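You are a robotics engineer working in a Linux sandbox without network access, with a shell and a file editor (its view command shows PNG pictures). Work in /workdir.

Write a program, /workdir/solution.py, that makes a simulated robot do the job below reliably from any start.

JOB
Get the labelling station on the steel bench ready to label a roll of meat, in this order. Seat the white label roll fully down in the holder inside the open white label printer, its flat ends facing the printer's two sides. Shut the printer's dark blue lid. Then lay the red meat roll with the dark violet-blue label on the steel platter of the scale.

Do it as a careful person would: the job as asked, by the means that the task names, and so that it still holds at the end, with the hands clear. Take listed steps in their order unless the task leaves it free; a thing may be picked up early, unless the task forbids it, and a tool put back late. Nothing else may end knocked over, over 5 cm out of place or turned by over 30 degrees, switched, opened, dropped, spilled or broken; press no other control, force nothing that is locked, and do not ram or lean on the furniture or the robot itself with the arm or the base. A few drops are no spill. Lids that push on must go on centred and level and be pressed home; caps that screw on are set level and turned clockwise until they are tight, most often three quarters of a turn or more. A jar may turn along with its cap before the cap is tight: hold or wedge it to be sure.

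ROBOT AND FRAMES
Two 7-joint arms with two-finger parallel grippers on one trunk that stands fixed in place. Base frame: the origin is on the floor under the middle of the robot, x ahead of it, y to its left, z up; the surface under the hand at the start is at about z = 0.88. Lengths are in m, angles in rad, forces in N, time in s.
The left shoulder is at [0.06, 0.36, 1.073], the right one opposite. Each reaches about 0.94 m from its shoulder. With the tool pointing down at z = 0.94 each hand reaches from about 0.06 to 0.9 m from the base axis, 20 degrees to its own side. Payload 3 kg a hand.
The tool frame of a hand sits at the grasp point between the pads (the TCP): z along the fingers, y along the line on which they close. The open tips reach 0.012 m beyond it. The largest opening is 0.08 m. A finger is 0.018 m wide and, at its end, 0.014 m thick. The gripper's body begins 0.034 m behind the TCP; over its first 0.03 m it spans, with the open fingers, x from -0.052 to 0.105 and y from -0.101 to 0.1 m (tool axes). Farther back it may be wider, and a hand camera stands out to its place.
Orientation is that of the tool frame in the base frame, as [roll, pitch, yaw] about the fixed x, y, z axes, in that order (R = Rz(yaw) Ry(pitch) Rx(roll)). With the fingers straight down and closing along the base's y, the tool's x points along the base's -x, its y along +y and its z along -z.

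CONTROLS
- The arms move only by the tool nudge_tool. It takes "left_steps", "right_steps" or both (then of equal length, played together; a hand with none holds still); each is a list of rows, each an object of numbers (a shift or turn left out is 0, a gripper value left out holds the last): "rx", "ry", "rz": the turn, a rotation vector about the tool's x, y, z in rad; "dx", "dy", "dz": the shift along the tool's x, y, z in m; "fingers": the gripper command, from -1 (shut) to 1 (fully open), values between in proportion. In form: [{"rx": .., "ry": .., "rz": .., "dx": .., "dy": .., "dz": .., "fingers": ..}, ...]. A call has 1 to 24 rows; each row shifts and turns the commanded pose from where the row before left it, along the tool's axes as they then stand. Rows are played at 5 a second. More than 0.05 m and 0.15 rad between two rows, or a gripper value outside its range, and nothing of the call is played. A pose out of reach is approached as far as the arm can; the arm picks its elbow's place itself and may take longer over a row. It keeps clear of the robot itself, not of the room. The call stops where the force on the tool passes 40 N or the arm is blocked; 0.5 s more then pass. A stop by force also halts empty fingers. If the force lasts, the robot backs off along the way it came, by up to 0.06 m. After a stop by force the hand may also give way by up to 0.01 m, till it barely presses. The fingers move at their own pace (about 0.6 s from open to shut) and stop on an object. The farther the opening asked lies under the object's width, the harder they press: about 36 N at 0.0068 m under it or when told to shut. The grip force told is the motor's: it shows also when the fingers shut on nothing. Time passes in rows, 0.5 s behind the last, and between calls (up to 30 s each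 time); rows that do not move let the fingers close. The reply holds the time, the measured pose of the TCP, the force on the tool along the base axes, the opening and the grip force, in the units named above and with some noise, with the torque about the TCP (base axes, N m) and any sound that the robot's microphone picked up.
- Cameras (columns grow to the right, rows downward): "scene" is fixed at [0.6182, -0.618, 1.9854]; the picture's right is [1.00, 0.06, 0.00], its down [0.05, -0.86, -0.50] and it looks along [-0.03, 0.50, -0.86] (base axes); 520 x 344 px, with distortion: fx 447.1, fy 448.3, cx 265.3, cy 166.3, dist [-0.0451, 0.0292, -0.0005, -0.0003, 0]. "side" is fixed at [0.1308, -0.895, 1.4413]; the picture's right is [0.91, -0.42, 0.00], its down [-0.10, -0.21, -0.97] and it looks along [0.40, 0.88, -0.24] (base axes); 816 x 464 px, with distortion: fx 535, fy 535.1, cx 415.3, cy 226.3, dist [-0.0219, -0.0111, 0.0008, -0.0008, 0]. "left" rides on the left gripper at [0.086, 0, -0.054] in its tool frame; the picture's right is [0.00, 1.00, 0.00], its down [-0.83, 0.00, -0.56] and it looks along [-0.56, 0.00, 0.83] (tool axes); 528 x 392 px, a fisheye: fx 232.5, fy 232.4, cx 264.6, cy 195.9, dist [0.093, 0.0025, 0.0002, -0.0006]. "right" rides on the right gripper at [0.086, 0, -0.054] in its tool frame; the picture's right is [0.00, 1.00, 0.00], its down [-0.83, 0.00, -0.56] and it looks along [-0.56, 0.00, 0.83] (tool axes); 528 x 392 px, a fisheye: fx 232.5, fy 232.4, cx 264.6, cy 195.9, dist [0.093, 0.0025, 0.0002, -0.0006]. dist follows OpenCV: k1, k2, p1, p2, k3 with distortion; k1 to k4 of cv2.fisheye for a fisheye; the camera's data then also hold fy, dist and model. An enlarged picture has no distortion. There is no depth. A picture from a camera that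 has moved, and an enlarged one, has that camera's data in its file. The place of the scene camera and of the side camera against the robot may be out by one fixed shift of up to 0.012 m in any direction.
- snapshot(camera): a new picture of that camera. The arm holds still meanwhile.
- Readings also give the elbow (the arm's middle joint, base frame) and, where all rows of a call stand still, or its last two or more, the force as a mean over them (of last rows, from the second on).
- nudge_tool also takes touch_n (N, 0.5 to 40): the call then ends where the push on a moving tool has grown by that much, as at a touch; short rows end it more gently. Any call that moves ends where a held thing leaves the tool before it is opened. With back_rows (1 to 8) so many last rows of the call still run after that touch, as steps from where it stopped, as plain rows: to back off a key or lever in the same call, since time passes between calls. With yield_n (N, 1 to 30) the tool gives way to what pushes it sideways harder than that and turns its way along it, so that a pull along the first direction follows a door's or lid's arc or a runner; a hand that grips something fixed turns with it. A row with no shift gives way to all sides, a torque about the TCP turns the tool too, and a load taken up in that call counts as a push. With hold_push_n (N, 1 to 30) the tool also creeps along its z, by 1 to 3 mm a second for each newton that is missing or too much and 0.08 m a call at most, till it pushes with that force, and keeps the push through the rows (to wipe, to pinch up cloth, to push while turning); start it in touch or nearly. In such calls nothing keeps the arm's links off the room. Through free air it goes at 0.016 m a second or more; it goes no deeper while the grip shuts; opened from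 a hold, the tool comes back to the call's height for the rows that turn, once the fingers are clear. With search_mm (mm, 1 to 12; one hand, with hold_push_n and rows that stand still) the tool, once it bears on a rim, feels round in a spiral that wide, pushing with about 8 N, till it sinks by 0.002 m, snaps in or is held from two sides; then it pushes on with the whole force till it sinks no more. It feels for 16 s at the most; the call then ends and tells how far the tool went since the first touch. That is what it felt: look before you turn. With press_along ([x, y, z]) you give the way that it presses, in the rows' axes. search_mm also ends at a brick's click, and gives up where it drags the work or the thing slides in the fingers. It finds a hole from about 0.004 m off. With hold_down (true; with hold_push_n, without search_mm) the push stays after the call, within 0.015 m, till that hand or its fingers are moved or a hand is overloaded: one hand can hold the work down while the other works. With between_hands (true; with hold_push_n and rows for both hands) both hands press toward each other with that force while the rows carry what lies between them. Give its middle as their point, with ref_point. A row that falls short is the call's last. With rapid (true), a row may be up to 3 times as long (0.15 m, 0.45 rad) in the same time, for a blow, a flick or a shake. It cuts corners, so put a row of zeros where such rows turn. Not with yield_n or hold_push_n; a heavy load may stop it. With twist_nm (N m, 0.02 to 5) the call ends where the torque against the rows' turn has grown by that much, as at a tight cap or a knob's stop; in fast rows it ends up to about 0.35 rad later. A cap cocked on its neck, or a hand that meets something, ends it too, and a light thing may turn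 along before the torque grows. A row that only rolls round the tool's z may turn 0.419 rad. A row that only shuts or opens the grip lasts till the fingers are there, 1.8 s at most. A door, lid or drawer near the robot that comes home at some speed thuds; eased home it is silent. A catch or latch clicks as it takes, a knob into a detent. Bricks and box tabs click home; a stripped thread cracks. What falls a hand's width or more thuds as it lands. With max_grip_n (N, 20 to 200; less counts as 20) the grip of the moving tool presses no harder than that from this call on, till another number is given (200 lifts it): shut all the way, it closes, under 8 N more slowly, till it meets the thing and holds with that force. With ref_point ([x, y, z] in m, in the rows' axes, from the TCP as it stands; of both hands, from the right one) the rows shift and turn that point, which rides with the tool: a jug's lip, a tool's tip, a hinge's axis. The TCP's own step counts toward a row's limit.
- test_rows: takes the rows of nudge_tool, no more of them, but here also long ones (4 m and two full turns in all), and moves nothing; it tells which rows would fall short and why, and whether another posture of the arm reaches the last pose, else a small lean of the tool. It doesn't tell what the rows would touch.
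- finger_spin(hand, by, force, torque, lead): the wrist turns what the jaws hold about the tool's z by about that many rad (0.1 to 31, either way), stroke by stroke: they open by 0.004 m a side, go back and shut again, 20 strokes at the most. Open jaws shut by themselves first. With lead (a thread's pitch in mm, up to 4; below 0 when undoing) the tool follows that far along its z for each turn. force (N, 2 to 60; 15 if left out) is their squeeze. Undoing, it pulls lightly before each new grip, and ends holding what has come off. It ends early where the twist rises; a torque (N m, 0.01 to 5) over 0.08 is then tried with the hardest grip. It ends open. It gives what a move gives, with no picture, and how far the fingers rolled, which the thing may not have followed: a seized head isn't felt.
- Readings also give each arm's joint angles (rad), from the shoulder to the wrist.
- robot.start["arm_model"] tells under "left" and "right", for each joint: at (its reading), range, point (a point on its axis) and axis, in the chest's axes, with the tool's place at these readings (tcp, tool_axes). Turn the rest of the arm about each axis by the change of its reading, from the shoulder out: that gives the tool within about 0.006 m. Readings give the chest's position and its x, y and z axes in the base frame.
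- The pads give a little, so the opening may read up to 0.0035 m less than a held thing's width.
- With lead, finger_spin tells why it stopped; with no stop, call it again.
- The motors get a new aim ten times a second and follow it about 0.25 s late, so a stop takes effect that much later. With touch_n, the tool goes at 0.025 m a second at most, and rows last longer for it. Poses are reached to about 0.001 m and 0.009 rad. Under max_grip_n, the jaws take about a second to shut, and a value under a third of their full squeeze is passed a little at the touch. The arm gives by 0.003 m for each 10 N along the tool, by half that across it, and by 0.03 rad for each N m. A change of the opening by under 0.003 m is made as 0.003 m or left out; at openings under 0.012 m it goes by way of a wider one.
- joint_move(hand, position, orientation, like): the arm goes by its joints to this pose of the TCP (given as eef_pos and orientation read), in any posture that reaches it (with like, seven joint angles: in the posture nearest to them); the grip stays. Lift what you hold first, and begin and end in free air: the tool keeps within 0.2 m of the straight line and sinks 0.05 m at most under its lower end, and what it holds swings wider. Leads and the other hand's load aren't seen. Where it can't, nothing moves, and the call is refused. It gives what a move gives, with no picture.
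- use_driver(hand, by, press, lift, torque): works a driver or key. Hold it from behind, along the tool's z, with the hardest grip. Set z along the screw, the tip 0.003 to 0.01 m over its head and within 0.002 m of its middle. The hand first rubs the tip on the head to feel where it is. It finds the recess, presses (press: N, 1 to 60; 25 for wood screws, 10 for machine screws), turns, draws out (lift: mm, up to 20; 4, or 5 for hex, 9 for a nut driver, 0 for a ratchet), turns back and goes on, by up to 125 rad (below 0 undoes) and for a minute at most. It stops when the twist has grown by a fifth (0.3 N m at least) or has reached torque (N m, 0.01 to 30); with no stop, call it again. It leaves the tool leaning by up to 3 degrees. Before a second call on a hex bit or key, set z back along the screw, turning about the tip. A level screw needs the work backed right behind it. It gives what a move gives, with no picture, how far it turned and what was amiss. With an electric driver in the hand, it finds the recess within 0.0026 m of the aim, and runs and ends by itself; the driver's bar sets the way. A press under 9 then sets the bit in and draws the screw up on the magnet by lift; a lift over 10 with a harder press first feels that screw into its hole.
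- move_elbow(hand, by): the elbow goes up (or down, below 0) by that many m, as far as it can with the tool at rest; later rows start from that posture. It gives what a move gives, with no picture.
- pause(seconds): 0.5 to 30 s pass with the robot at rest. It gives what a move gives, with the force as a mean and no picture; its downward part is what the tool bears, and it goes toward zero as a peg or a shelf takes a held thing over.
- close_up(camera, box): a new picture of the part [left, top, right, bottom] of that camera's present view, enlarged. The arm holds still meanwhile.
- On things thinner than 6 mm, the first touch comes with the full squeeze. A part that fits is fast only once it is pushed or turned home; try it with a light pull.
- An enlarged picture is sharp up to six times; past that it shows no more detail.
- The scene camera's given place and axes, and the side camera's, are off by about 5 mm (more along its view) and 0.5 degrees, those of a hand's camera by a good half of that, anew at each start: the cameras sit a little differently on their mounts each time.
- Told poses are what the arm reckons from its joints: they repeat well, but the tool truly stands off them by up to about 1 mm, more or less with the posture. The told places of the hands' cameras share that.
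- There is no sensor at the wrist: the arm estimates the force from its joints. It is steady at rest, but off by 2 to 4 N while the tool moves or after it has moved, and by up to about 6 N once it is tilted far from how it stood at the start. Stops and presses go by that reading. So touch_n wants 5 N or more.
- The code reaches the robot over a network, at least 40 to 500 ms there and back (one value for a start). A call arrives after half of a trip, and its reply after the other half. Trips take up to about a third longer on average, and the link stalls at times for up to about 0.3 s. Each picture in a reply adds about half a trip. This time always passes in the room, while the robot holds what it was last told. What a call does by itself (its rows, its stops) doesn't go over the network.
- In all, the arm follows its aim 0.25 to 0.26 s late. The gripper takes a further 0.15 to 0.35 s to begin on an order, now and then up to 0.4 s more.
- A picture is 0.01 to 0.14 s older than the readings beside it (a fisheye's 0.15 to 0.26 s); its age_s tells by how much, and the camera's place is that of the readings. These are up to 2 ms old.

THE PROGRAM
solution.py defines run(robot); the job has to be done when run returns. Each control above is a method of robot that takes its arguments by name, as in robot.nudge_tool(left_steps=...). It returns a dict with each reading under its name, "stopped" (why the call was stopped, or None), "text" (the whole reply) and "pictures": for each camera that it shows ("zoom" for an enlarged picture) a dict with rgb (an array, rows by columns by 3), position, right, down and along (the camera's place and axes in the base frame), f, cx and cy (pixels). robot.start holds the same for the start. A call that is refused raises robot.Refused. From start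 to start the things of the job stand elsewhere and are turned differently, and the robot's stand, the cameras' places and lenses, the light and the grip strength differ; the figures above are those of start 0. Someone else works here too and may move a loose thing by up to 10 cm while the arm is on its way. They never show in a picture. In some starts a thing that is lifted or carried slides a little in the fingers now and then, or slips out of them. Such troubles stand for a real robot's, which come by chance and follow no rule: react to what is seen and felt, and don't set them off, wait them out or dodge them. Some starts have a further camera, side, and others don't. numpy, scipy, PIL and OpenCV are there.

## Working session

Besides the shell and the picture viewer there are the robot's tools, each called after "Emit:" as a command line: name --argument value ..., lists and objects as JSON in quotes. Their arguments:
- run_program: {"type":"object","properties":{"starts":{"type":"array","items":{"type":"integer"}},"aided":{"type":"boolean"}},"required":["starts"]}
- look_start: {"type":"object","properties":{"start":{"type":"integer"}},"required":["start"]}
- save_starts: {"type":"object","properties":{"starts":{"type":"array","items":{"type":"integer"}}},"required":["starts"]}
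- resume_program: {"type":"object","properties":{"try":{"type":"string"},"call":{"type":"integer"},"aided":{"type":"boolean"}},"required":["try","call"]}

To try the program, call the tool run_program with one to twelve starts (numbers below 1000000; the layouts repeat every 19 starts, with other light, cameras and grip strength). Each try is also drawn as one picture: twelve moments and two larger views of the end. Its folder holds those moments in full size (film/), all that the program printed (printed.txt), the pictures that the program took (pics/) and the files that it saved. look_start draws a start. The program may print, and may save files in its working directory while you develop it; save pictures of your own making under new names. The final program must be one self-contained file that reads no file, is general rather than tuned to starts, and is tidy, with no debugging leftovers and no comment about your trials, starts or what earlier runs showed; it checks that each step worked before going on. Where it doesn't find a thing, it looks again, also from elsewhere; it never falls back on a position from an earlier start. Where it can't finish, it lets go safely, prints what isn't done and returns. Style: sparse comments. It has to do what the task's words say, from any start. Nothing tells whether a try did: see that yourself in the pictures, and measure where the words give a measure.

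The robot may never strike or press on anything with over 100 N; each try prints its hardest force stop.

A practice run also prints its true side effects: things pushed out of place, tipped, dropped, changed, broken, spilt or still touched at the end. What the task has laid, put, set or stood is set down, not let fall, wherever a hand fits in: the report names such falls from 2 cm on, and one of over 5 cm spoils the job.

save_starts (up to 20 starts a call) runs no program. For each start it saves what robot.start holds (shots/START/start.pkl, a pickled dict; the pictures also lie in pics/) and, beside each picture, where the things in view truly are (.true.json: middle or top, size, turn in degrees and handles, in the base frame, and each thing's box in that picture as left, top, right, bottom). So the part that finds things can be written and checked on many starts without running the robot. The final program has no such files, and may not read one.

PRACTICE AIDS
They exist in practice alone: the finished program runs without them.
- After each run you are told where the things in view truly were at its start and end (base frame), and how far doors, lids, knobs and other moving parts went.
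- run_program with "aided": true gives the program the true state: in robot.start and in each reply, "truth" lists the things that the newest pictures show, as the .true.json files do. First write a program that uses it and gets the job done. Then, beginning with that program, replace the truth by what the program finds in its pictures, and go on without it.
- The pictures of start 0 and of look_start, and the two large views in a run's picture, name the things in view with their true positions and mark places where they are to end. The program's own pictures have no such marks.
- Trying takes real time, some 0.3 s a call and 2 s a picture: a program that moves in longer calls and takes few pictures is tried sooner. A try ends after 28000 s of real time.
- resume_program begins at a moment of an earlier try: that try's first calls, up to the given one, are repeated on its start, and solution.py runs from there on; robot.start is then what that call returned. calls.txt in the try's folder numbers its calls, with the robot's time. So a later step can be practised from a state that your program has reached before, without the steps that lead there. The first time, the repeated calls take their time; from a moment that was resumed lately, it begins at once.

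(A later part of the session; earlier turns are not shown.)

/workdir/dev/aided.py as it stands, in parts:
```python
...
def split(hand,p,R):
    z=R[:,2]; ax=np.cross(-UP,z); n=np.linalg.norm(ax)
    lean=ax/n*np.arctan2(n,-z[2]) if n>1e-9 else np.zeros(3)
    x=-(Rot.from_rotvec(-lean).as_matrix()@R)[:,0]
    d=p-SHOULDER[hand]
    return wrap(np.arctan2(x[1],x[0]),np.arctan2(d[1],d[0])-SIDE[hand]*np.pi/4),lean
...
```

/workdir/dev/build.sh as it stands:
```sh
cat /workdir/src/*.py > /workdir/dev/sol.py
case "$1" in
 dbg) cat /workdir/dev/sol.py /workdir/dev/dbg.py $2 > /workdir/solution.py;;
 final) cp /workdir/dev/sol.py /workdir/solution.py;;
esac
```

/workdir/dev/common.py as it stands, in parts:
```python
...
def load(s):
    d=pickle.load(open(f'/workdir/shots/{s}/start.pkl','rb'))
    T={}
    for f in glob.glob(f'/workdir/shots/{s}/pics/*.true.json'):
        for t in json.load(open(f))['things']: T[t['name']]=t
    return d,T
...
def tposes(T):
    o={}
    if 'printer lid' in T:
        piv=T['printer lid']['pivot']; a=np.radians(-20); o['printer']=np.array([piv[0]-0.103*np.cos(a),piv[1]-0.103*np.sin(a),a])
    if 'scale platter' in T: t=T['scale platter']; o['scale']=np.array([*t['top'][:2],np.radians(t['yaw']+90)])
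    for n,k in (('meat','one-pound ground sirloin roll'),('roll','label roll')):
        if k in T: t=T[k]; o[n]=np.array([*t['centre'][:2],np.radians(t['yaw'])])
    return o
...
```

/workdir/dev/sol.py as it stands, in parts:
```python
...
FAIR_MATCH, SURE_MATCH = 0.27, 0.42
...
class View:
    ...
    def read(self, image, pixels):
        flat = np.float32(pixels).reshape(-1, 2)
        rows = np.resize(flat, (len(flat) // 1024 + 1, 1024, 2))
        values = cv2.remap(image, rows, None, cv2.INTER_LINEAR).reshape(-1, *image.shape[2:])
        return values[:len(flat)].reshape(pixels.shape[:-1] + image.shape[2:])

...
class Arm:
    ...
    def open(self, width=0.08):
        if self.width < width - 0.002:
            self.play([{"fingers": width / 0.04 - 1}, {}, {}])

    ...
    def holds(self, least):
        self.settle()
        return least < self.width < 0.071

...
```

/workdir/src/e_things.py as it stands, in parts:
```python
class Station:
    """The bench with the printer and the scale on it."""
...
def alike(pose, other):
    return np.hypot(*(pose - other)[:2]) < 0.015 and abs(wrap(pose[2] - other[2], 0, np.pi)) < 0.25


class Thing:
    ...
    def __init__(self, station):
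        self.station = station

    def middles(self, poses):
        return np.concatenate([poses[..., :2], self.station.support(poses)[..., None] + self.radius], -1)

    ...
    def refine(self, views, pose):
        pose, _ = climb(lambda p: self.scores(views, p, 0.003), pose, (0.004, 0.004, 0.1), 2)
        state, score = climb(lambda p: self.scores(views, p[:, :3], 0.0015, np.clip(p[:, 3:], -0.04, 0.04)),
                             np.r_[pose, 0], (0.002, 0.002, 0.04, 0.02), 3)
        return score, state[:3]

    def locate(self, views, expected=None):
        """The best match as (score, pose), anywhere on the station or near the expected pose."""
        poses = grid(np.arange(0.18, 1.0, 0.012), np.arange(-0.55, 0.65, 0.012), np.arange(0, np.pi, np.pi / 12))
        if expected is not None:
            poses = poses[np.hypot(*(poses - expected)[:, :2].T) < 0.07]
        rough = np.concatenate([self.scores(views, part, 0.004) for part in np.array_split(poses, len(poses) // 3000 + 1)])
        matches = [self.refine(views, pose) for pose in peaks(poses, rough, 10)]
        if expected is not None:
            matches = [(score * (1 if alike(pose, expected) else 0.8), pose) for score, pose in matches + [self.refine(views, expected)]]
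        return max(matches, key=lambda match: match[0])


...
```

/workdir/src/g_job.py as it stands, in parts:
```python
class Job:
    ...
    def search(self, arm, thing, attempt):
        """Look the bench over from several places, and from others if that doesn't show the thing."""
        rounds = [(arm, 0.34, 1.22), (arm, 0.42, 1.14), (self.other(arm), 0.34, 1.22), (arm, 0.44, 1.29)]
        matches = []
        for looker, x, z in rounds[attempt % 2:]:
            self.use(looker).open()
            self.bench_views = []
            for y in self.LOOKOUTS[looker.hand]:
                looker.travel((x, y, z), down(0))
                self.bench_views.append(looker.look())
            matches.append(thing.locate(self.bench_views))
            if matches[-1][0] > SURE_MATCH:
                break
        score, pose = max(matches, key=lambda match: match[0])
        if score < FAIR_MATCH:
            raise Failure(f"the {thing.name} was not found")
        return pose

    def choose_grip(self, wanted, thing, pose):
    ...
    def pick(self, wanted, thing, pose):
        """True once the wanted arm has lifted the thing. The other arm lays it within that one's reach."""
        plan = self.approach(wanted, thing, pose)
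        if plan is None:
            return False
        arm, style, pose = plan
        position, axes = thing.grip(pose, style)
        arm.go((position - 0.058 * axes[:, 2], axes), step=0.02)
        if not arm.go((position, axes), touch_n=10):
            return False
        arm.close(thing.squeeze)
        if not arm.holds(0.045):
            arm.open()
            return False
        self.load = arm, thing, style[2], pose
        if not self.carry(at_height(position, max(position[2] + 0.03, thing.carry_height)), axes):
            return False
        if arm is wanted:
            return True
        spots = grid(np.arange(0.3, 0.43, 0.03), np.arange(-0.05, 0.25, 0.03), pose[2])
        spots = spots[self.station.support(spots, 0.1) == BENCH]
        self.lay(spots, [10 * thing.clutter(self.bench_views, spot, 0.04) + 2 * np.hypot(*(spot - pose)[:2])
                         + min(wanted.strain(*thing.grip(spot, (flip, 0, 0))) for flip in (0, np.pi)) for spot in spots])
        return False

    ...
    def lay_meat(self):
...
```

```bash
cd /workdir && python3 - <<'EOF'
def sub(f,a,b,n=1):
    s=open(f).read(); assert s.count(a)>=1,(f,a); open(f,'w').write(s.replace(a,b))
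f='src/e_things.py'
sub(f,'''        self.station = station

    def middles''','''        self.station = station
        self.missed_at = []

    def middles''')
sub(f,'''        if expected is not None:
            matches = [(score * (1 if alike(pose, expected) else 0.8), pose) for score, pose in matches + [self.refine(views, expected)]]
''','''        if expected is None:
            matches = [(score * 0.7 ** sum(np.hypot(*(pose - p)[:2]) < 0.03 for p in self.missed_at), pose) for score, pose in matches]
        else:
            matches.append(self.refine(views, expected))
            matches = [(score * (1 if alike(pose, expected) else 0.8), pose) for score, pose in matches]
''')
f='src/g_job.py'
sub(f,'''                if score < FAIR_MATCH:
                    return None
''','''                if score < FAIR_MATCH:
                    thing.missed_at.append(expected)
                    return None
''')
sub(f,'''        if not arm.holds(0.045):
            arm.open()
''','''        if not arm.holds(0.045):
            thing.missed_at.append(pose)
            arm.open()
''')
EOF
cat > dev/only_meat.py <<'EOF'
def _only(robot):
    job = Job(robot)
    job.station = Station(np.array([0.567, -0.128, np.radians(-20)]), np.array([0.816, 0.221, 0.0]))
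    job.lay_meat(); print("done")
_run = _only
EOF
sh dev/build.sh dbg dev/only_meat.py; grep -n "snapshot" runs/013_start40/calls.txt | sed -n 30,42p | tr '\n' ' '
```

```text
138:138 200.7 s snapshot 141:141 204.0 s snapshot 144:144 207.1 s snapshot 148:148 217.9 s snapshot 152:152 221.1 s snapshot 164:164 238.5 s snapshot 172:172 253.2 s snapshot 175:175 259.0 s snapshot 178:178 262.6 s snapshot 181:181 265.5 s snapshot 184:184 268.5 s snapshot 188:188 281.9 s snapshot 191:191 284.7 s snapshot 
```

Emit:
resume_program --try "013_start40" --call 164 --aided true

```text
start 40: the program ran to its end; ended at 429 s after 120 calls; force stops 0; side effects: none; picture: runs/014_start40/film.png
truly, at the start (base frame, m): label roll middle [0.301, -0.014, 0.923], turned 126.0 degrees; label bay top [0.567, -0.128, 0.911], turned -110.0 degrees; printer lid middle [0.695, -0.175, 1.131], turned to 105.0 degrees (shut 0.0, open 105.0); one-pound ground sirloin roll middle [0.301, 0.136, 0.911], turned 88.0 degrees; scale platter top [0.816, 0.221, 0.98], turned -90.0 degrees; lid release middle [0.429, -0.159, 0.997], turned to -0.0 degrees (shut 0.0, open 14.0)
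truly, at the end (base frame, m): label roll middle [0.566, -0.128, 0.955], turned -110.0 degrees; printer lid middle [0.544, -0.12, 1.007], turned to 0.1 degrees (shut 0.0, open 105.0); one-pound ground sirloin roll middle [0.807, 0.216, 1.011], turned 89.0 degrees; scale platter top [0.816, 0.221, 0.98], turned -90.0 degrees; steak key middle [0.567, 0.246, 0.931], slid to -0.0 (shut 0.0, open 0.002); chuck key middle [0.567, 0.301, 0.931], slid to -0.0 (shut 0.0, open 0.002); tare key middle [0.567, 0.191, 0.931], slid to -0.0 (shut 0.0, open 0.002); beef key middle [0.567, 0.356, 0.931], slid to -0.0 (shut 0.0, open 0.002); sale key middle [0.567, 0.136, 0.931], slid to -0.0 (shut 0.0, open 0.002); label scale middle [0.75, 0.219, 0.93], turned -90.0 degrees; print key middle [0.567, 0.081, 0.931], slid to -0.0 (shut 0.0, open 0.002); scanner key middle [0.6, 0.477, 0.911], slid to -0.0 (shut 0.0, open 0.002); bottle cap middle [0.65, -0.57, 1.054], turned -90.0 degrees; date scanner middle [0.62, 0.48, 0.896], turned -82.0 degrees; thermometer key middle [0.598, 0.582, 0.913], slid to -0.0 (shut 0.0, open 0.002)
truly, parts that move: printer lid turns from 0 (shut) to 105 (open) degrees: 105 at the start, 0.1 to 105 on the way, 0.1 at the end; lid release turns from 0 (shut) to 14 (open) degrees: -0 at the start, -0 to 5.2 on the way, -0 at the end; chuck key slides from 0 (shut) to 2 (open) mm: -0 at the start, -0 to -0 on the way, -0 at the end; steak key slides from 0 (shut) to 2 (open) mm: -0 at the start, -0 to -0 on the way, -0 at the end; beef key slides from 0 (shut) to 2 (open) mm: -0 at the start, -0 to -0 on the way, -0 at the end; tare key slides from 0 (shut) to 2 (open) mm: -0 at the start, -0 to -0 on the way, -0 at the end; sale key slides from 0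 (shut) to 2 (open) mm: -0 at the start, -0 to -0 on the way, -0 at the end; print key slides from 0 (shut) to 2 (open) mm: -0 at the start, -0 to -0 on the way, -0 at the end
  meat 3 [0.494 0.158 1.547] 0.32 [0.25 0.33 0.35] [-13.  -2.   1.]
  meat 3 [0.499 0.161 1.603] 0.36 [0.15 0.29 0.31] [-8.  1.  4.]
  meat 3 [0.506 0.161 1.491] 0.35 [0.25 0.39 0.4 ] [-1.  1. -3.]
  meat 3 [0.503 0.159 1.523] 0.31 [0.22 0.36 0.25] [-4. -1. -1.]
  meat 2 [0.506 0.164 1.543] 0.46 [0.28 0.33] [-1.  4.  0.]
53 stop touch [0.52  0.163 0.955]
  meat 3 [0.484 0.16  1.541] 0.44 [0.32 0.44 0.35] [-1. -1.  0.]
76 stop touch [0.496 0.162 0.954]
110 stop touch [0.813 0.218 1.016]
done
```

```bash
cd /workdir && sh dev/build.sh final && python3 -m pyflakes solution.py 2>&1 | head; awk 'length>130{print FILENAME": "FNR": "length}' src/*.py; wc solution.py; for c in $(grep -oE "^[A-Z_, ]+ =" solution.py | tr -d '=,'); do n=$(grep -cw $c solution.py); [ $n -lt 2 ] && echo unused $c; done; for d in $(grep -oE "def [a-z_]+" solution.py | cut -c5-); do n=$(grep -cw $d solution.py); [ $n -lt 2 ] && echo unused $d; done; cat src/e_things.py
```

```text
python3.13: No module named pyflakes
src/b_view.py: 59: 137
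src/e_things.py: 50: 133
src/e_things.py: 74: 135
src/f_arm.py: 14: 134
src/g_job.py: 303: 143
  998  5445 47875 solution.py
unused run


class Station:
    """The bench with the printer and the scale on it."""

    def __init__(self, printer, scale):
        self.printer, self.scale = printer, scale

    def support(self, points, margin=0.0):
        """Height of what a thing would lie on at these places."""
        printer, scale = local(self.printer, points), local(self.scale, points)
        keypad = np.minimum(0.922 + 0.364 * (scale[..., 0] + 0.276), PLATTER)
        return np.select([within(printer, (-0.04, 0.04), (-0.02, 0.02), -margin),
                          within(printer, (-0.146, 0.17), (-0.065, 0.065), margin),
                          within(scale, (-0.15, 0.145), (-0.17, 0.17), margin),
                          within(scale, (-0.276, 0), (-0.17, 0.17), margin)], [CHEEK_TOP, RIM, PLATTER, keypad], BENCH)

    def crowding(self, position, axes):
        """How far the open hand at this pose would reach into the space kept round the machines."""
        points = position + HAND_OUTLINE @ axes.T
        printer = local(self.printer, points)
        release, lid = within(printer, (-0.135, -0.1), (-0.1, -0.065), 0.005), within(printer, (0.09, 0.19), (-0.07, 0.07))
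        return max(0, np.max(np.select([lid, release], [1.28, 1.02], self.support(points, 0.005)) + 0.004 - points[:, 2]))


def alike(pose, other):
    return np.hypot(*(pose - other)[:2]) < 0.015 and abs(wrap(pose[2] - other[2], 0, np.pi)) < 0.25


class Thing:
    """Something round that lies on its side. A style of grip is (half turn, tilt about its axis, pitch)."""

    def __init__(self, station):
        self.station = station
        self.missed_at = []

    def middles(self, poses):
        return np.concatenate([poses[..., :2], self.station.support(poses)[..., None] + self.radius], -1)

    def grip(self, pose, style):
        flip, tilt, pitch = style
        axes = Rot.from_rotvec(tilt * heading(pose[2])).as_matrix() @ down(pose[2] + self.turn + flip, pitch)
        return self.middles(pose) - (self.depth + 0.02 * pitch) * axes[:, 2], axes

    def cramped(self, pose, style):
        return self.station.crowding(*self.grip(pose, style)) > 0

    def clutter(self, views, pose, margin):
        """The share of the ground at and round this pose that isn't bare."""
        points = place(pose, grid(np.linspace(-1, 1, 30) * (self.half + margin), np.linspace(-1, 1, 30) * (self.radius + margin), 0))
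        points[:, 2] = self.station.support(pose)
        return 1 - np.max([view.cue("bare", points) for view in views], 0).mean()

    def scores(self, views, poses, tolerance, nearer=0.0):
        """With nearer, the thing is taken to be that share closer to the cameras than their told places make it."""
        middles, axes = self.middles(poses), heading(poses[:, 2])
        likeness = [self.sight(view, middles + nearer * (view.position - middles), axes).likeness(tolerance) for view in views]
        return np.mean(np.maximum(likeness, 0) ** 0.75, 0) ** (4 / 3) * np.where(middles[:, 2] > BENCH + 0.05, 0.8, 1)

    def refine(self, views, pose):
        pose, _ = climb(lambda p: self.scores(views, p, 0.003), pose, (0.004, 0.004, 0.1), 2)
        state, score = climb(lambda p: self.scores(views, p[:, :3], 0.0015, np.clip(p[:, 3:], -0.04, 0.04)),
                             np.r_[pose, 0], (0.002, 0.002, 0.04, 0.02), 3)
        return score, state[:3]

    def locate(self, views, expected=None):
        """The best match as (score, pose), anywhere on the station or near the expected pose."""
        poses = grid(np.arange(0.18, 1.0, 0.012), np.arange(-0.55, 0.65, 0.012), np.arange(0, np.pi, np.pi / 12))
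        if expected is not None:
            poses = poses[np.hypot(*(poses - expected)[:, :2].T) < 0.07]
        rough = np.concatenate([self.scores(views, part, 0.004) for part in np.array_split(poses, len(poses) // 3000 + 1)])
        matches = [self.refine(views, pose) for pose in peaks(poses, rough, 10)]
        if expected is None:
            matches = [(score * 0.7 ** sum(np.hypot(*(pose - p)[:2]) < 0.03 for p in self.missed_at), pose) for score, pose in matches]
        else:
            matches.append(self.refine(views, expected))
            matches = [(score * (1 if alike(pose, expected) else 0.8), pose) for score, pose in matches]
        return max(matches, key=lambda match: match[0])


class LabelRoll(Thing):
    name, sight, radius, half = "label roll", RollSight, ROLL_RADIUS, ROLL_HALF
    turn, depth, squeeze, carry_height = np.pi / 2, 0.028, 200, CRUISE
    styles = grid([0, np.pi], [0, -0.25, 0.25, -0.5, 0.5], 0)


class MeatRoll(Thing):
    name, sight, radius, half = "meat roll", MeatSight, MEAT_RADIUS, MEAT_HALF
    turn, depth, squeeze, carry_height = 0.0, 0.003, 30, 1.052
    styles = grid([0, np.pi], [0, -0.15, 0.15, -0.3, 0.3], [0, 0.12])
```

Emit:
run_program --starts '[209,210,211,212,213,214,215,216,217,218]'

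```text
start 209: the program ran to its end; ended at 183 s after 115 calls; force stops 0; side effects: none; picture: runs/015_start209/film.png
truly, at the start (base frame, m): label roll middle [0.401, -0.099, 0.923], turned 84.0 degrees; label bay top [0.517, -0.328, 0.911], turned -110.0 degrees; printer lid middle [0.645, -0.375, 1.131], turned to 105.0 degrees (shut 0.0, open 105.0); one-pound ground sirloin roll middle [0.265, 0.261, 0.911], turned -73.0 degrees; scale platter top [0.766, 0.021, 0.98], turned -90.0 degrees; lid spring pin middle [0.411, -0.338, 1.001], slid to 0.007 (shut -0.001, open 0.007); lid release middle [0.379, -0.359, 0.997], turned to -0.0 degrees (shut 0.0, open 14.0)
truly, at the end (base frame, m): label roll middle [0.516, -0.328, 0.956], turned 70.0 degrees; label bay top [0.517, -0.328, 0.911], turned -110.0 degrees; printer lid middle [0.494, -0.32, 1.007], turned to 0.1 degrees (shut 0.0, open 105.0); one-pound ground sirloin roll middle [0.748, 0.018, 1.011], turned -91.0 degrees; scale platter top [0.766, 0.021, 0.98], turned -90.0 degrees; steak key middle [0.517, 0.046, 0.931], slid to -0.0 (shut 0.0, open 0.002); label scale middle [0.7, 0.019, 0.93], turned -90.0 degrees; chuck key middle [0.517, 0.101, 0.931], slid to -0.0 (shut 0.0, open 0.002); tare key middle [0.517, -0.009, 0.931], slid to -0.0 (shut 0.0, open 0.002); beef key middle [0.517, 0.156, 0.931], slid to -0.0 (shut 0.0, open 0.002); sale key middle [0.517, -0.064, 0.931], slid to -0.0 (shut 0.0, open 0.002); print key middle [0.517, -0.119, 0.931], slid to -0.0 (shut 0.0, open 0.002); scanner key middle [0.55, 0.277, 0.911], slid to -0.0 (shut 0.0, open 0.002); lid release middle [0.379, -0.359, 0.997], turned to -0.0 degrees (shut 0.0, open 14.0);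 date scanner middle [0.57, 0.28, 0.896], turned -82.0 degrees; bottle cap middle [0.6, -0.77, 1.054], turned -90.0 degrees
truly, parts that move: printer lid turns from 0 (shut) to 105 (open) degrees: 105 at the start, 0 to 105 on the way, 0.1 at the end; lid spring pin slides from -1 (shut) to 7 (open) mm: 7 at the start, 0.2 to 7 on the way, 0.3 at the end; lid release turns from 0 (shut) to 14 (open) degrees: -0 at the start, -0 to 5.2 on the way, -0 at the end; beef key slides from 0 (shut) to 2 (open) mm: -0 at the start, -0 to -0 on the way, -0 at the end; scanner key slides from 0 (shut) to 2 (open) mm: -0 at the start, -0 to -0 on the way, -0 at the end; chuck key slides from 0 (shut) to 2 (open) mm: -0 at the start, -0 to -0 on the way, -0 at the end; thermometer key slides from 0 (shut) to 2 (open) mm: -0 at the start, -0 to -0 on the way, -0 at the end; print key slides from 0 (shut) to 2 (open) mm: -0 at the start, -0 to -0 on the way, -0 at the end
all done

start 210: the program ran to its end; ended at 194 s after 115 calls; force stops 0; side effects: none; picture: runs/015_start210/film.png
truly, at the start (base frame, m): label roll middle [0.299, -0.142, 0.923], turned 165.0 degrees; label bay top [0.567, -0.178, 0.911], turned -110.0 degrees; printer lid middle [0.695, -0.225, 1.131], turned to 105.0 degrees (shut 0.0, open 105.0); one-pound ground sirloin roll middle [0.389, 0.263, 0.911], turned -176.0 degrees; scale platter top [0.816, 0.171, 0.98], turned -90.0 degrees; lid release middle [0.429, -0.209, 0.997], turned to -0.0 degrees (shut 0.0, open 14.0); label printer middle [0.563, -0.181, 0.94], turned -110.0 degrees
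truly, at the end (base frame, m): label roll middle [0.566, -0.178, 0.955], turned 70.0 degrees; printer lid middle [0.544, -0.17, 1.007], turned to 0.1 degrees (shut 0.0, open 105.0); one-pound ground sirloin roll middle [0.825, 0.171, 1.011], turned 89.0 degrees; scale platter top [0.816, 0.171, 0.98], turned -90.0 degrees; steak key middle [0.567, 0.196, 0.931], slid to -0.0 (shut 0.0, open 0.002); chuck key middle [0.567, 0.251, 0.931], slid to -0.0 (shut 0.0, open 0.002); tare key middle [0.567, 0.141, 0.931], slid to -0.0 (shut 0.0, open 0.002); beef key middle [0.567, 0.306, 0.931], slid to -0.0 (shut 0.0, open 0.002); sale key middle [0.567, 0.086, 0.931], slid to -0.0 (shut 0.0, open 0.002); label scale middle [0.75, 0.169, 0.93], turned -90.0 degrees; print key middle [0.567, 0.031, 0.931], slid to -0.0 (shut 0.0, open 0.002); scanner key middle [0.6, 0.427, 0.911], slid to -0.0 (shut 0.0, open 0.002); bottle cap middle [0.65, -0.62, 1.054], turned -90.0 degrees; date scanner middle [0.62, 0.43, 0.896], turned -82.0 degrees; thermometer key middle [0.598, 0.532, 0.913], slid to -0.0 (shut 0.0, open 0.002); infrared thermometer middle [0.615, 0.53, 0.897], turned -96.0 degrees
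truly, parts that move: printer lid turns from 0 (shut) to 105 (open) degrees: 105 at the start, 0 to 105 on the way, 0.1 at the end; lid release turns from 0 (shut) to 14 (open) degrees: -0 at the start, -0 to 5.2 on the way, -0 at the end; beef key slides from 0 (shut) to 2 (open) mm: -0 at the start, -0 to -0 on the way, -0 at the end; chuck key slides from 0 (shut) to 2 (open) mm: -0 at the start, -0 to -0 on the way, -0 at the end; steak key slides from 0 (shut) to 2 (open) mm: -0 at the start, -0 to -0 on the way, -0 at the end; tare key slides from 0 (shut) to 2 (open) mm: -0 at the start, -0 to -0 on the way, -0 at the end; lid spring pin slides from -1 (shut) to 7 (open) mm: 7 at the start, 0.2 to 7 on the way, 0.3 at the end; print key slides from 0 (shut) to 2 (open) mm: -0 at the start, -0 to -0 on the way, -0 at the end
all done

start 211: the program ran to its end; ended at 171 s after 115 calls; force stops 0; side effects: none; picture: runs/015_start211/film.png
truly, at the start (base frame, m): label roll middle [0.301, -0.014, 0.923], turned 126.0 degrees; label bay top [0.567, -0.128, 0.911], turned -110.0 degrees; printer lid middle [0.695, -0.175, 1.131], turned to 105.0 degrees (shut 0.0, open 105.0); one-pound ground sirloin roll middle [0.301, 0.136, 0.911], turned 88.0 degrees; scale platter top [0.816, 0.221, 0.98], turned -90.0 degrees; lid spring pin middle [0.461, -0.138, 1.001], slid to 0.007 (shut -0.001, open 0.007); lid release middle [0.429, -0.159, 0.997], turned to -0.0 degrees (shut 0.0, open 14.0)
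truly, at the end (base frame, m): label roll middle [0.567, -0.128, 0.956], turned 69.0 degrees; printer lid middle [0.544, -0.12, 1.007], turned to 0.1 degrees (shut 0.0, open 105.0); one-pound ground sirloin roll middle [0.823, 0.223, 1.011], turned 89.0 degrees; scale platter top [0.816, 0.221, 0.98], turned -90.0 degrees; steak key middle [0.567, 0.246, 0.931], slid to -0.0 (shut 0.0, open 0.002); chuck key middle [0.567, 0.301, 0.931], slid to -0.0 (shut 0.0, open 0.002); tare key middle [0.567, 0.191, 0.931], slid to -0.0 (shut 0.0, open 0.002); beef key middle [0.567, 0.356, 0.931], slid to -0.0 (shut 0.0, open 0.002); sale key middle [0.567, 0.136, 0.931], slid to -0.0 (shut 0.0, open 0.002); label scale middle [0.75, 0.219, 0.93], turned -90.0 degrees; print key middle [0.567, 0.081, 0.931], slid to -0.0 (shut 0.0, open 0.002); scanner key middle [0.6, 0.477, 0.911], slid to -0.0 (shut 0.0, open 0.002); bottle cap middle [0.65, -0.57, 1.054], turned -90.0 degrees; date scanner middle [0.62, 0.48, 0.896], turned -82.0 degrees; thermometer key middle [0.598, 0.582, 0.913], slid to -0.0 (shut 0.0, open 0.002); infrared thermometer middle [0.615, 0.58, 0.897], turned -96.0 degrees
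truly, parts that move: printer lid turns from 0 (shut) to 105 (open) degrees: 105 at the start, 0.1 to 105 on the way, 0.1 at the end; lid spring pin slides from -1 (shut) to 7 (open) mm: 7 at the start, 0.2 to 7 on the way, 0.3 at the end; lid release turns from 0 (shut) to 14 (open) degrees: -0 at the start, -0 to 4.6 on the way, -0 at the end; chuck key slides from 0 (shut) to 2 (open) mm: -0 at the start, -0 to -0 on the way, -0 at the end; steak key slides from 0 (shut) to 2 (open) mm: -0 at the start, -0 to -0 on the way, -0 at the end; beef key slides from 0 (shut) to 2 (open) mm: -0 at the start, -0 to -0 on the way, -0 at the end; tare key slides from 0 (shut) to 2 (open) mm: -0 at the start, -0 to -0 on the way, -0 at the end; sale key slides from 0 (shut) to 2 (open) mm: -0 at the start, -0 to -0 on the way, -0 at the end
all done

start 212: the program ran to its end; ended at 185 s after 115 calls; force stops 1, the hardest at 40 N; side effects: none; picture: runs/015_start212/film.png
truly, at the start (base frame, m): label roll middle [0.439, 0.074, 0.923], turned 31.0 degrees; label bay top [0.567, -0.178, 0.911], turned -110.0 degrees; printer lid middle [0.695, -0.225, 1.131], turned to 105.0 degrees (shut 0.0, open 105.0); one-pound ground sirloin roll middle [0.44, 0.392, 0.911], turned -75.0 degrees; scale platter top [0.759, 0.164, 0.98], turned 90.0 degrees; lid release middle [0.429, -0.209, 0.997], turned to -0.0 degrees (shut 0.0, open 14.0)
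truly, at the end (base frame, m): label roll middle [0.567, -0.178, 0.956], turned -110.0 degrees; printer lid middle [0.544, -0.17, 1.007], turned to 0.1 degrees (shut 0.0, open 105.0); one-pound ground sirloin roll middle [0.753, 0.162, 1.011], turned -92.0 degrees; scale platter top [0.759, 0.164, 0.98], turned 90.0 degrees; label scale middle [0.825, 0.166, 0.93], turned 90.0 degrees; scanner key middle [0.6, 0.427, 0.911], slid to -0.0 (shut 0.0, open 0.002); bottle cap middle [0.65, -0.62, 1.054], turned -90.0 degrees; date scanner middle [0.62, 0.43, 0.896], turned -82.0 degrees; label scale cord middle [0.924, 0.128, 0.89]; thermometer key middle [0.598, 0.532, 0.913], slid to -0.0 (shut 0.0, open 0.002)
truly, parts that move: printer lid turns from 0 (shut) to 105 (open) degrees: 105 at the start, 0.1 to 105 on the way, 0.1 at the end; lid release turns from 0 (shut) to 14 (open) degrees: -0 at the start, -0 to 4.1 on the way, -0 at the end; right drawer slides from 0 (shut) to 400 (open) mm: 0 at the start, 0 to 0 on the way, 0 at the end; lid spring pin slides from -1 (shut) to 7 (open) mm: 7 at the start, 0.3 to 7 on the way, 0.3 at the end; scanner key slides from 0 (shut) to 2 (open) mm: -0 at the start, -0 to -0 on the way, -0 at the end; thermometer key slides from 0 (shut) to 2 (open) mm: -0 at the start, -0 to -0 on the way, -0 at the end; middle drawer slides from 0 (shut) to 400 (open) mm: 0 at the start, 0 to 0 on the way, 0 at the end; steak key slides from 0 (shut) to 2 (open) mm: -0 at the start, -0 to -0 on the way, -0 at the end
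all done

start 213: the program ran to its end; ended at 184 s after 115 calls; force stops 0; side effects: none; picture: runs/015_start213/film.png
truly, at the start (base frame, m): label roll middle [0.424, 0.0, 0.923], turned 155.0 degrees; label bay top [0.567, -0.228, 0.911], turned -110.0 degrees; printer lid middle [0.695, -0.275, 1.131], turned to 105.0 degrees (shut 0.0, open 105.0); one-pound ground sirloin roll middle [0.388, 0.382, 0.911], turned -36.0 degrees; scale platter top [0.816, 0.121, 0.98], turned -90.0 degrees; lid spring pin middle [0.461, -0.238, 1.001], slid to 0.007 (shut -0.001, open 0.007); lid release middle [0.429, -0.259, 0.997], turned to -0.0 degrees (shut 0.0, open 14.0)
truly, at the end (base frame, m): label roll middle [0.567, -0.228, 0.955], turned 70.0 degrees; printer lid middle [0.544, -0.22, 1.007], turned to 0.1 degrees (shut 0.0, open 105.0); one-pound ground sirloin roll middle [0.823, 0.128, 1.011], turned -91.0 degrees; scale platter top [0.816, 0.121, 0.98], turned -90.0 degrees; steak key middle [0.567, 0.146, 0.931], slid to -0.0 (shut 0.0, open 0.002); chuck key middle [0.567, 0.201, 0.931], slid to -0.0 (shut 0.0, open 0.002); tare key middle [0.567, 0.091, 0.931], slid to -0.0 (shut 0.0, open 0.002); beef key middle [0.567, 0.256, 0.931], slid to -0.0 (shut 0.0, open 0.002); label scale middle [0.75, 0.119, 0.93], turned -90.0 degrees; sale key middle [0.567, 0.036, 0.931], slid to -0.0 (shut 0.0, open 0.002); print key middle [0.567, -0.019, 0.931], slid to -0.0 (shut 0.0, open 0.002); scanner key middle [0.6, 0.377, 0.911], slid to -0.0 (shut 0.0, open 0.002); date scanner middle [0.62, 0.38, 0.896], turned -82.0 degrees; bottle cap middle [0.65, -0.67, 1.054], turned -90.0 degrees; thermometer key middle [0.598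, 0.482, 0.913], slid to -0.0 (shut 0.0, open 0.002); infrared thermometer middle [0.615, 0.48, 0.897], turned -96.0 degrees
truly, parts that move: printer lid turns from 0 (shut) to 105 (open) degrees: 105 at the start, 0.1 to 105 on the way, 0.1 at the end; lid spring pin slides from -1 (shut) to 7 (open) mm: 7 at the start, 0.3 to 7 on the way, 0.3 at the end; lid release turns from 0 (shut) to 14 (open) degrees: -0 at the start, -0 to 4.6 on the way, -0 at the end; beef key slides from 0 (shut) to 2 (open) mm: -0 at the start, -0 to -0 on the way, -0 at the end; chuck key slides from 0 (shut) to 2 (open) mm: -0 at the start, -0 to -0 on the way, -0 at the end; steak key slides from 0 (shut) to 2 (open) mm: -0 at the start, -0 to -0 on the way, -0 at the end; print key slides from 0 (shut) to 2 (open) mm: -0 at the start, -0 to -0 on the way, -0 at the end; sale key slides from 0 (shut) to 2 (open) mm: -0 at the start, -0 to -0 on the way, -0 at the end
all done

start 214: the program ran to its end; ended at 175 s after 114 calls; force stops 0; side effects: none; picture: runs/015_start214/film.png
truly, at the start (base frame, m): label roll middle [0.434, 0.072, 0.923], turned 115.0 degrees; label bay top [0.567, -0.178, 0.911], turned -110.0 degrees; printer lid middle [0.695, -0.225, 1.131], turned to 105.0 degrees (shut 0.0, open 105.0); one-pound ground sirloin roll middle [0.332, 0.281, 0.911], turned 144.0 degrees; scale platter top [0.816, 0.171, 0.98], turned -90.0 degrees
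truly, at the end (base frame, m): label roll middle [0.566, -0.179, 0.955], turned 71.0 degrees; printer lid middle [0.544, -0.17, 1.007], turned to 0.1 degrees (shut 0.0, open 105.0); one-pound ground sirloin roll middle [0.815, 0.171, 1.011], turned 89.0 degrees; scale platter top [0.816, 0.171, 0.98], turned -90.0 degrees; steak key middle [0.567, 0.196, 0.931], slid to -0.0 (shut 0.0, open 0.002); chuck key middle [0.567, 0.251, 0.931], slid to -0.0 (shut 0.0, open 0.002); tare key middle [0.567, 0.141, 0.931], slid to -0.0 (shut 0.0, open 0.002); beef key middle [0.567, 0.306, 0.931], slid to -0.0 (shut 0.0, open 0.002); sale key middle [0.567, 0.086, 0.931], slid to -0.0 (shut 0.0, open 0.002); label scale middle [0.75, 0.169, 0.93], turned -90.0 degrees; print key middle [0.567, 0.031, 0.931], slid to -0.0 (shut 0.0, open 0.002); scanner key middle [0.6, 0.427, 0.911], slid to -0.0 (shut 0.0, open 0.002); date scanner middle [0.62, 0.43, 0.896], turned -82.0 degrees; bottle cap middle [0.65, -0.62, 1.054], turned -90.0 degrees; thermometer key middle [0.598, 0.532, 0.913], slid to -0.0 (shut 0.0, open 0.002); infrared thermometer middle [0.615, 0.53, 0.897], turned -96.0 degrees
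truly, parts that move: printer lid turns from 0 (shut) to 105 (open) degrees: 105 at the start, 0.1 to 105 on the way, 0.1 at the end; beef key slides from 0 (shut) to 2 (open) mm: -0 at the start, -0 to -0 on the way, -0 at the end; chuck key slides from 0 (shut) to 2 (open) mm: -0 at the start, -0 to -0 on the way, -0 at the end; steak key slides from 0 (shut) to 2 (open) mm: -0 at the start, -0 to -0 on the way, -0 at the end; tare key slides from 0 (shut) to 2 (open) mm: -0 at the start, -0 to -0 on the way, -0 at the end; lid release turns from 0 (shut) to 14 (open) degrees: -0 at the start, -0 to 5.1 on the way, -0 at the end; lid spring pin slides from -1 (shut) to 7 (open) mm: 7 at the start, 0.2 to 7 on the way, 0.3 at the end; print key slides from 0 (shut) to 2 (open) mm: -0 at the start, -0 to -0 on the way, -0 at the end
all done

start 215: the program ran to its end; ended at 188 s after 115 calls; force stops 0; side effects: none; picture: runs/015_start215/film.png
truly, at the start (base frame, m): label roll middle [0.359, -0.037, 0.923], turned 59.0 degrees; label bay top [0.517, -0.228, 0.911], turned -110.0 degrees; printer lid middle [0.645, -0.275, 1.131], turned to 105.0 degrees (shut 0.0, open 105.0); one-pound ground sirloin roll middle [0.357, 0.22, 0.911], turned 24.0 degrees; scale platter top [0.767, 0.107, 0.98], turned -95.0 degrees
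truly, at the end (base frame, m): label roll middle [0.512, -0.226, 0.955], turned -109.0 degrees; printer lid middle [0.494, -0.22, 1.007], turned to 0.1 degrees (shut 0.0, open 105.0); one-pound ground sirloin roll middle [0.75, 0.106, 1.011], turned 84.0 degrees; scale platter top [0.767, 0.107, 0.98], turned -95.0 degrees; steak key middle [0.521, 0.151, 0.931], slid to -0.0 (shut 0.0, open 0.002); label scale middle [0.702, 0.11, 0.93], turned -95.0 degrees; tare key middle [0.516, 0.096, 0.931], slid to -0.0 (shut 0.0, open 0.002); chuck key middle [0.525, 0.206, 0.931], slid to -0.0 (shut 0.0, open 0.002); sale key middle [0.512, 0.042, 0.931], slid to -0.0 (shut 0.0, open 0.002); beef key middle [0.529, 0.261, 0.931], slid to -0.0 (shut 0.0, open 0.002); print key middle [0.508, -0.013, 0.931], slid to -0.0 (shut 0.0, open 0.002); bottle cap middle [0.6, -0.67, 1.054], turned -90.0 degrees; scanner key middle [0.55, 0.377, 0.911], slid to -0.0 (shut 0.0, open 0.002); date scanner middle [0.57, 0.38, 0.896], turned -82.0 degrees; sanitizer bottle middle [0.6, -0.67, 0.964], turned -90.0 degrees; lid release middle [0.379, -0.259, 0.997], turned to -0.0 degrees (shut 0.0, open 14.0)
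truly, parts that move: printer lid turns from 0 (shut) to 105 (open) degrees: 105 at the start, 0.1 to 105 on the way, 0.1 at the end; beef key slides from 0 (shut) to 2 (open) mm: -0 at the start, -0 to -0 on the way, -0 at the end; chuck key slides from 0 (shut) to 2 (open) mm: -0 at the start, -0 to -0 on the way, -0 at the end; steak key slides from 0 (shut) to 2 (open) mm: -0 at the start, -0 to -0 on the way, -0 at the end; tare key slides from 0 (shut) to 2 (open) mm: -0 at the start, -0 to -0 on the way, -0 at the end; scanner key slides from 0 (shut) to 2 (open) mm: -0 at the start, -0 to -0 on the way, -0 at the end; lid spring pin slides from -1 (shut) to 7 (open) mm: 7 at the start, 0.3 to 7 on the way, 0.3 at the end; lid release turns from 0 (shut) to 14 (open) degrees: -0 at the start, -0 to 5.2 on the way, -0 at the end
all done

start 216: the program ran to its end; ended at 206 s after 115 calls; force stops 1, the hardest at 40 N; side effects: none; picture: runs/015_start216/film.png
truly, at the start (base frame, m): label roll middle [0.42, 0.047, 0.923], turned 135.0 degrees; label bay top [0.517, -0.178, 0.911], turned -110.0 degrees; printer lid middle [0.645, -0.225, 1.131], turned to 105.0 degrees (shut 0.0, open 105.0); one-pound ground sirloin roll middle [0.35, 0.234, 0.911], turned 21.0 degrees; scale platter top [0.766, 0.171, 0.98], turned -90.0 degrees; lid release middle [0.379, -0.209, 0.997], turned to -0.0 degrees (shut 0.0, open 14.0)
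truly, at the end (base frame, m): label roll middle [0.516, -0.177, 0.956], turned 70.0 degrees; label bay top [0.517, -0.178, 0.911], turned -110.0 degrees; printer lid middle [0.494, -0.17, 1.007], turned to 0.1 degrees (shut 0.0, open 105.0); one-pound ground sirloin roll middle [0.766, 0.172, 1.011], turned -91.0 degrees; scale platter top [0.766, 0.171, 0.98], turned -90.0 degrees; label scale middle [0.7, 0.169, 0.93], turned -90.0 degrees; steak key middle [0.517, 0.196, 0.931], slid to -0.0 (shut 0.0, open 0.002); chuck key middle [0.517, 0.251, 0.931], slid to -0.0 (shut 0.0, open 0.002); tare key middle [0.517, 0.141, 0.931], slid to -0.0 (shut 0.0, open 0.002); beef key middle [0.517, 0.306, 0.931], slid to -0.0 (shut 0.0, open 0.002); sale key middle [0.517, 0.086, 0.931], slid to -0.0 (shut 0.0, open 0.002); print key middle [0.517, 0.031, 0.931], slid to -0.0 (shut 0.0, open 0.002); bottle cap middle [0.6, -0.62, 1.054], turned -90.0 degrees; scanner key middle [0.55, 0.427, 0.911], slid to -0.0 (shut 0.0, open 0.002); date scanner middle [0.57, 0.43, 0.896], turned -82.0 degrees; sanitizer bottle middle [0.6, -0.62, 0.964], turned -90.0 degrees
truly, parts that move: printer lid turns from 0 (shut) to 105 (open) degrees: 105 at the start, 0.1 to 105 on the way, 0.1 at the end; lid release turns from 0 (shut) to 14 (open) degrees: -0 at the start, -0 to 4.7 on the way, -0 at the end; beef key slides from 0 (shut) to 2 (open) mm: -0 at the start, -0 to -0 on the way, -0 at the end; chuck key slides from 0 (shut) to 2 (open) mm: -0 at the start, -0 to -0 on the way, -0 at the end; steak key slides from 0 (shut) to 2 (open) mm: -0 at the start, -0 to -0 on the way, -0 at the end; tare key slides from 0 (shut) to 2 (open) mm: -0 at the start, -0 to -0 on the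 way, -0 at the end; sale key slides from 0 (shut) to 2 (open) mm: -0 at the start, -0 to -0 on the way, -0 at the end; scanner key slides from 0 (shut) to 2 (open) mm: -0 at the start, -0 to -0 on the way, -0 at the end
all done

start 217: the program ran to its end; ended at 186 s after 116 calls; force stops 0; side effects: none; picture: runs/015_start217/film.png
truly, at the start (base frame, m): label roll middle [0.399, 0.253, 0.923], turned 93.0 degrees; label bay top [0.567, -0.178, 0.911], turned -110.0 degrees; printer lid middle [0.695, -0.225, 1.131], turned to 105.0 degrees (shut 0.0, open 105.0); one-pound ground sirloin roll middle [0.335, 0.399, 0.911], turned -107.0 degrees; scale platter top [0.816, 0.171, 0.98], turned -90.0 degrees; lid spring pin middle [0.461, -0.188, 1.001], slid to 0.007 (shut -0.001, open 0.007); lid release middle [0.429, -0.209, 0.997], turned to -0.0 degrees (shut 0.0, open 14.0)
truly, at the end (base frame, m): label roll middle [0.568, -0.177, 0.955], turned -109.0 degrees; printer lid middle [0.544, -0.17, 1.007], turned to 0.1 degrees (shut 0.0, open 105.0); one-pound ground sirloin roll middle [0.814, 0.164, 1.011], turned -91.0 degrees; scale platter top [0.816, 0.171, 0.98], turned -90.0 degrees; steak key middle [0.567, 0.196, 0.931], slid to -0.0 (shut 0.0, open 0.002); tare key middle [0.567, 0.141, 0.931], slid to -0.0 (shut 0.0, open 0.002); chuck key middle [0.567, 0.251, 0.931], slid to -0.0 (shut 0.0, open 0.002); sale key middle [0.567, 0.086, 0.931], slid to -0.0 (shut 0.0, open 0.002); beef key middle [0.567, 0.306, 0.931], slid to -0.0 (shut 0.0, open 0.002); label scale middle [0.75, 0.169, 0.93], turned -90.0 degrees; print key middle [0.567, 0.031, 0.931], slid to -0.0 (shut 0.0, open 0.002); scanner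 key middle [0.6, 0.427, 0.911], slid to -0.0 (shut 0.0, open 0.002); bottle cap middle [0.65, -0.62, 1.054], turned -90.0 degrees; date scanner middle [0.62, 0.43, 0.896], turned -82.0 degrees; thermometer key middle [0.598, 0.532, 0.913], slid to -0.0 (shut 0.0, open 0.002)
truly, parts that move: printer lid turns from 0 (shut) to 105 (open) degrees: 105 at the start, 0 to 105 on the way, 0.1 at the end; lid spring pin slides from -1 (shut) to 7 (open) mm: 7 at the start, 0.1 to 7 on the way, 0.3 at the end; lid release turns from 0 (shut) to 14 (open) degrees: -0 at the start, -0 to 5.2 on the way, -0 at the end; beef key slides from 0 (shut) to 2 (open) mm: -0 at the start, -0 to -0 on the way, -0 at the end; chuck key slides from 0 (shut) to 2 (open) mm: -0 at the start, -0 to -0 on the way, -0 at the end; steak key slides from 0 (shut) to 2 (open) mm: -0 at the start, -0 to -0 on the way, -0 at the end; tare key slides from 0 (shut) to 2 (open) mm: -0 at the start, -0 to -0 on the way, -0 at the end; print key slides from 0 (shut) to 2 (open) mm: -0 at the start, -0 to -0 on the way, -0 at the end
all done

start 218: the program ran to its end; ended at 187 s after 115 calls; force stops 0; side effects: none; picture: runs/015_start218/film.png
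truly, at the start (base frame, m): label roll middle [0.316, 0.002, 0.923], turned -34.0 degrees; label bay top [0.517, -0.228, 0.911], turned -110.0 degrees; printer lid middle [0.645, -0.275, 1.131], turned to 105.0 degrees (shut 0.0, open 105.0); one-pound ground sirloin roll middle [0.27, 0.283, 0.911], turned 123.0 degrees; scale platter top [0.869, 0.136, 0.98], turned -83.0 degrees
truly, at the end (base frame, m): label roll middle [0.516, -0.228, 0.955], turned -110.0 degrees; label bay top [0.517, -0.228, 0.911], turned -110.0 degrees; printer lid middle [0.494, -0.22, 1.007], turned to 0.1 degrees (shut 0.0, open 105.0); one-pound ground sirloin roll middle [0.789, 0.146, 1.011], turned 96.0 degrees; scale platter top [0.869, 0.136, 0.98], turned -83.0 degrees; chuck key middle [0.612, 0.186, 0.931], slid to -0.0 (shut 0.0, open 0.002); steak key middle [0.619, 0.132, 0.931], slid to -0.0 (shut 0.0, open 0.002); beef key middle [0.606, 0.241, 0.931], slid to -0.0 (shut 0.0, open 0.002); tare key middle [0.625, 0.077, 0.931], slid to -0.0 (shut 0.0, open 0.002); sale key middle [0.632, 0.023, 0.931], slid to -0.0 (shut 0.0, open 0.002); label scale middle [0.804, 0.127, 0.93], turned -83.0 degrees; print key middle [0.638, -0.032, 0.931], slid to -0.0 (shut 0.0, open 0.002); bottle cap middle [0.6, -0.67, 1.054], turned -90.0 degrees; scanner key middle [0.55, 0.377, 0.911], slid to -0.0 (shut 0.0, open 0.002); label scale cord middle [0.947, 0.123, 0.979]; date scanner middle [0.57, 0.38, 0.896], turned -82.0 degrees
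truly, parts that move: printer lid turns from 0 (shut) to 105 (open) degrees: 105 at the start, 0.1 to 105 on the way, 0.1 at the end; scanner key slides from 0 (shut) to 2 (open) mm: -0 at the start, -0 to -0 on the way, -0 at the end; beef key slides from 0 (shut) to 2 (open) mm: -0 at the start, -0 to -0 on the way, -0 at the end; lid spring pin slides from -1 (shut) to 7 (open) mm: 7 at the start, 0.2 to 7 on the way, 0.3 at the end; lid release turns from 0 (shut) to 14 (open) degrees: -0 at the start, -0 to 5.2 on the way, -0 at the end; thermometer key slides from 0 (shut) to 2 (open) mm: -0 at the start, -0 to -0 on the way, -0 at the end; print key slides from 0 (shut) to 2 (open) mm: -0 at the start, -0 to -0 on the way, -0 at the end; sale key slides from 0 (shut) to 2 (open) mm: -0 at the start, -0 to -0 on the way, -0 at the end
all done
```

```bash
cd /workdir && ls runs/015_start212 | tr '\n' ' '; grep -n -i "stop\|force" runs/015_start212/calls.txt runs/015_start216/calls.txt | head; sed -n 55,75p runs/015_start212/calls.txt | tr '\n' ';'; cat > dev/moved.py <<'EOF'
import sys; sys.path.insert(0,'/workdir/dev')
from common import *
for d in sorted(glob.glob('/workdir/runs/%s'%sys.argv[1])):
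    s=int(d.split('start')[1]); tp=tposes(load(s%19)[1]); out=[]
    for f in sorted(glob.glob(d+'/pics/*_zoom.json')):
        j=json.load(open(f)); im=cv2.imread(f[:-4]+'png'); h,w=im.shape[:2]
        ray=np.array(j['along'])+np.array(j['right'])*(w/2-j['cx'])/j['f']+np.array(j['down'])*(h/2-j['cy'])/j['f']
        p=np.array(j['position']); q=p+ray*(0.917-p[2])/ray[2]
        out.append(int(1e3*min(np.hypot(*(q-tp[k])[:2]) for k in('roll','meat'))))
    print(s,s%19,out)
EOF
echo; python3 dev/moved.py '015*'; python3 - <<'EOF'
import sys; sys.path.insert(0,'/workdir/dev')
from common import *
for s in range(19):
    T=load(s)[1]; tp=tposes(T); print(s,tp['printer'].round(3),T.get('label bay',{}).get('yaw'),(tp['scale']-tp['printer']*(1,1,0)).round(3))
EOF
```

```text
calls.txt film film.png pics printed.txt solution.py 55 79.4 s nudge_tool;56 85.0 s nudge_tool;57 86.5 s nudge_tool;58 87.5 s nudge_tool;59 88.7 s pause;60 89.0 s snapshot;61 91.4 s nudge_tool;62 94.4 s nudge_tool;63 96.7 s nudge_tool;64 102.2 s nudge_tool;65 105.1 s nudge_tool;66 108.0 s nudge_tool;67 110.7 s nudge_tool;68 112.5 s nudge_tool;69 113.6 s nudge_tool;70 114.7 s pause;71 114.9 s snapshot;72 118.3 s nudge_tool;73 121.5 s nudge_tool;74 122.7 s pause;75 122.8 s snapshot;
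209 0 [2, 5, 11, 3]
210 1 [3, 1, 19, 2]
211 2 [3, 4, 20, 0]
212 3 [9, 4, 15, 5]
213 4 [3, 3, 21, 1]
214 5 [5, 2, 18, 2]
215 6 [5, 2, 16, 3]
216 7 [2, 3, 18, 6]
217 8 [3, 6, 10, 2]
218 9 [0, 1, 17, 2]
0 [ 0.517 -0.329 -0.349] -110.0 [0.249 0.35  0.   ]
1 [ 0.567 -0.179 -0.349] -110.0 [0.249 0.35  0.   ]
2 [ 0.567 -0.129 -0.349] -110.0 [0.249 0.35  0.   ]
3 [ 0.567 -0.179 -0.349] -110.0 [0.192 0.343 3.142]
4 [ 0.567 -0.229 -0.349] -110.0 [0.249 0.35  0.   ]
5 [ 0.567 -0.179 -0.349] -110.0 [0.249 0.35  0.   ]
6 [ 0.517 -0.229 -0.349] -110.0 [ 0.25   0.336 -0.087]
7 [ 0.517 -0.179 -0.349] -110.0 [0.249 0.35  0.   ]
8 [ 0.567 -0.179 -0.349] -110.0 [0.249 0.35  0.   ]
9 [ 0.517 -0.229 -0.349] -110.0 [0.352 0.365 0.122]
10 [ 0.617 -0.179 -0.349] -110.0 [0.249 0.35  0.   ]
11 [ 0.567 -0.229 -0.349] None [0.249 0.35  0.   ]
12 [ 0.517 -0.179 -0.349] -110.0 [0.249 0.35  0.   ]
13 [ 0.517 -0.179 -0.349] -110.0 [0.249 0.35  0.   ]
14 [ 0.567 -0.129 -0.349] -110.0 [ 0.245  0.34  -0.017]
15 [ 0.567 -0.179 -0.349] -110.0 [0.249 0.35  0.   ]
16 [ 0.517 -0.179 -0.349] -110.0 [0.249 0.35  0.   ]
17 [ 0.617 -0.229 -0.349] -110.0 [0.249 0.35  0.   ]
18 [ 0.567 -0.229 -0.349] -110.0 [0.271 0.349 0.105]
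```

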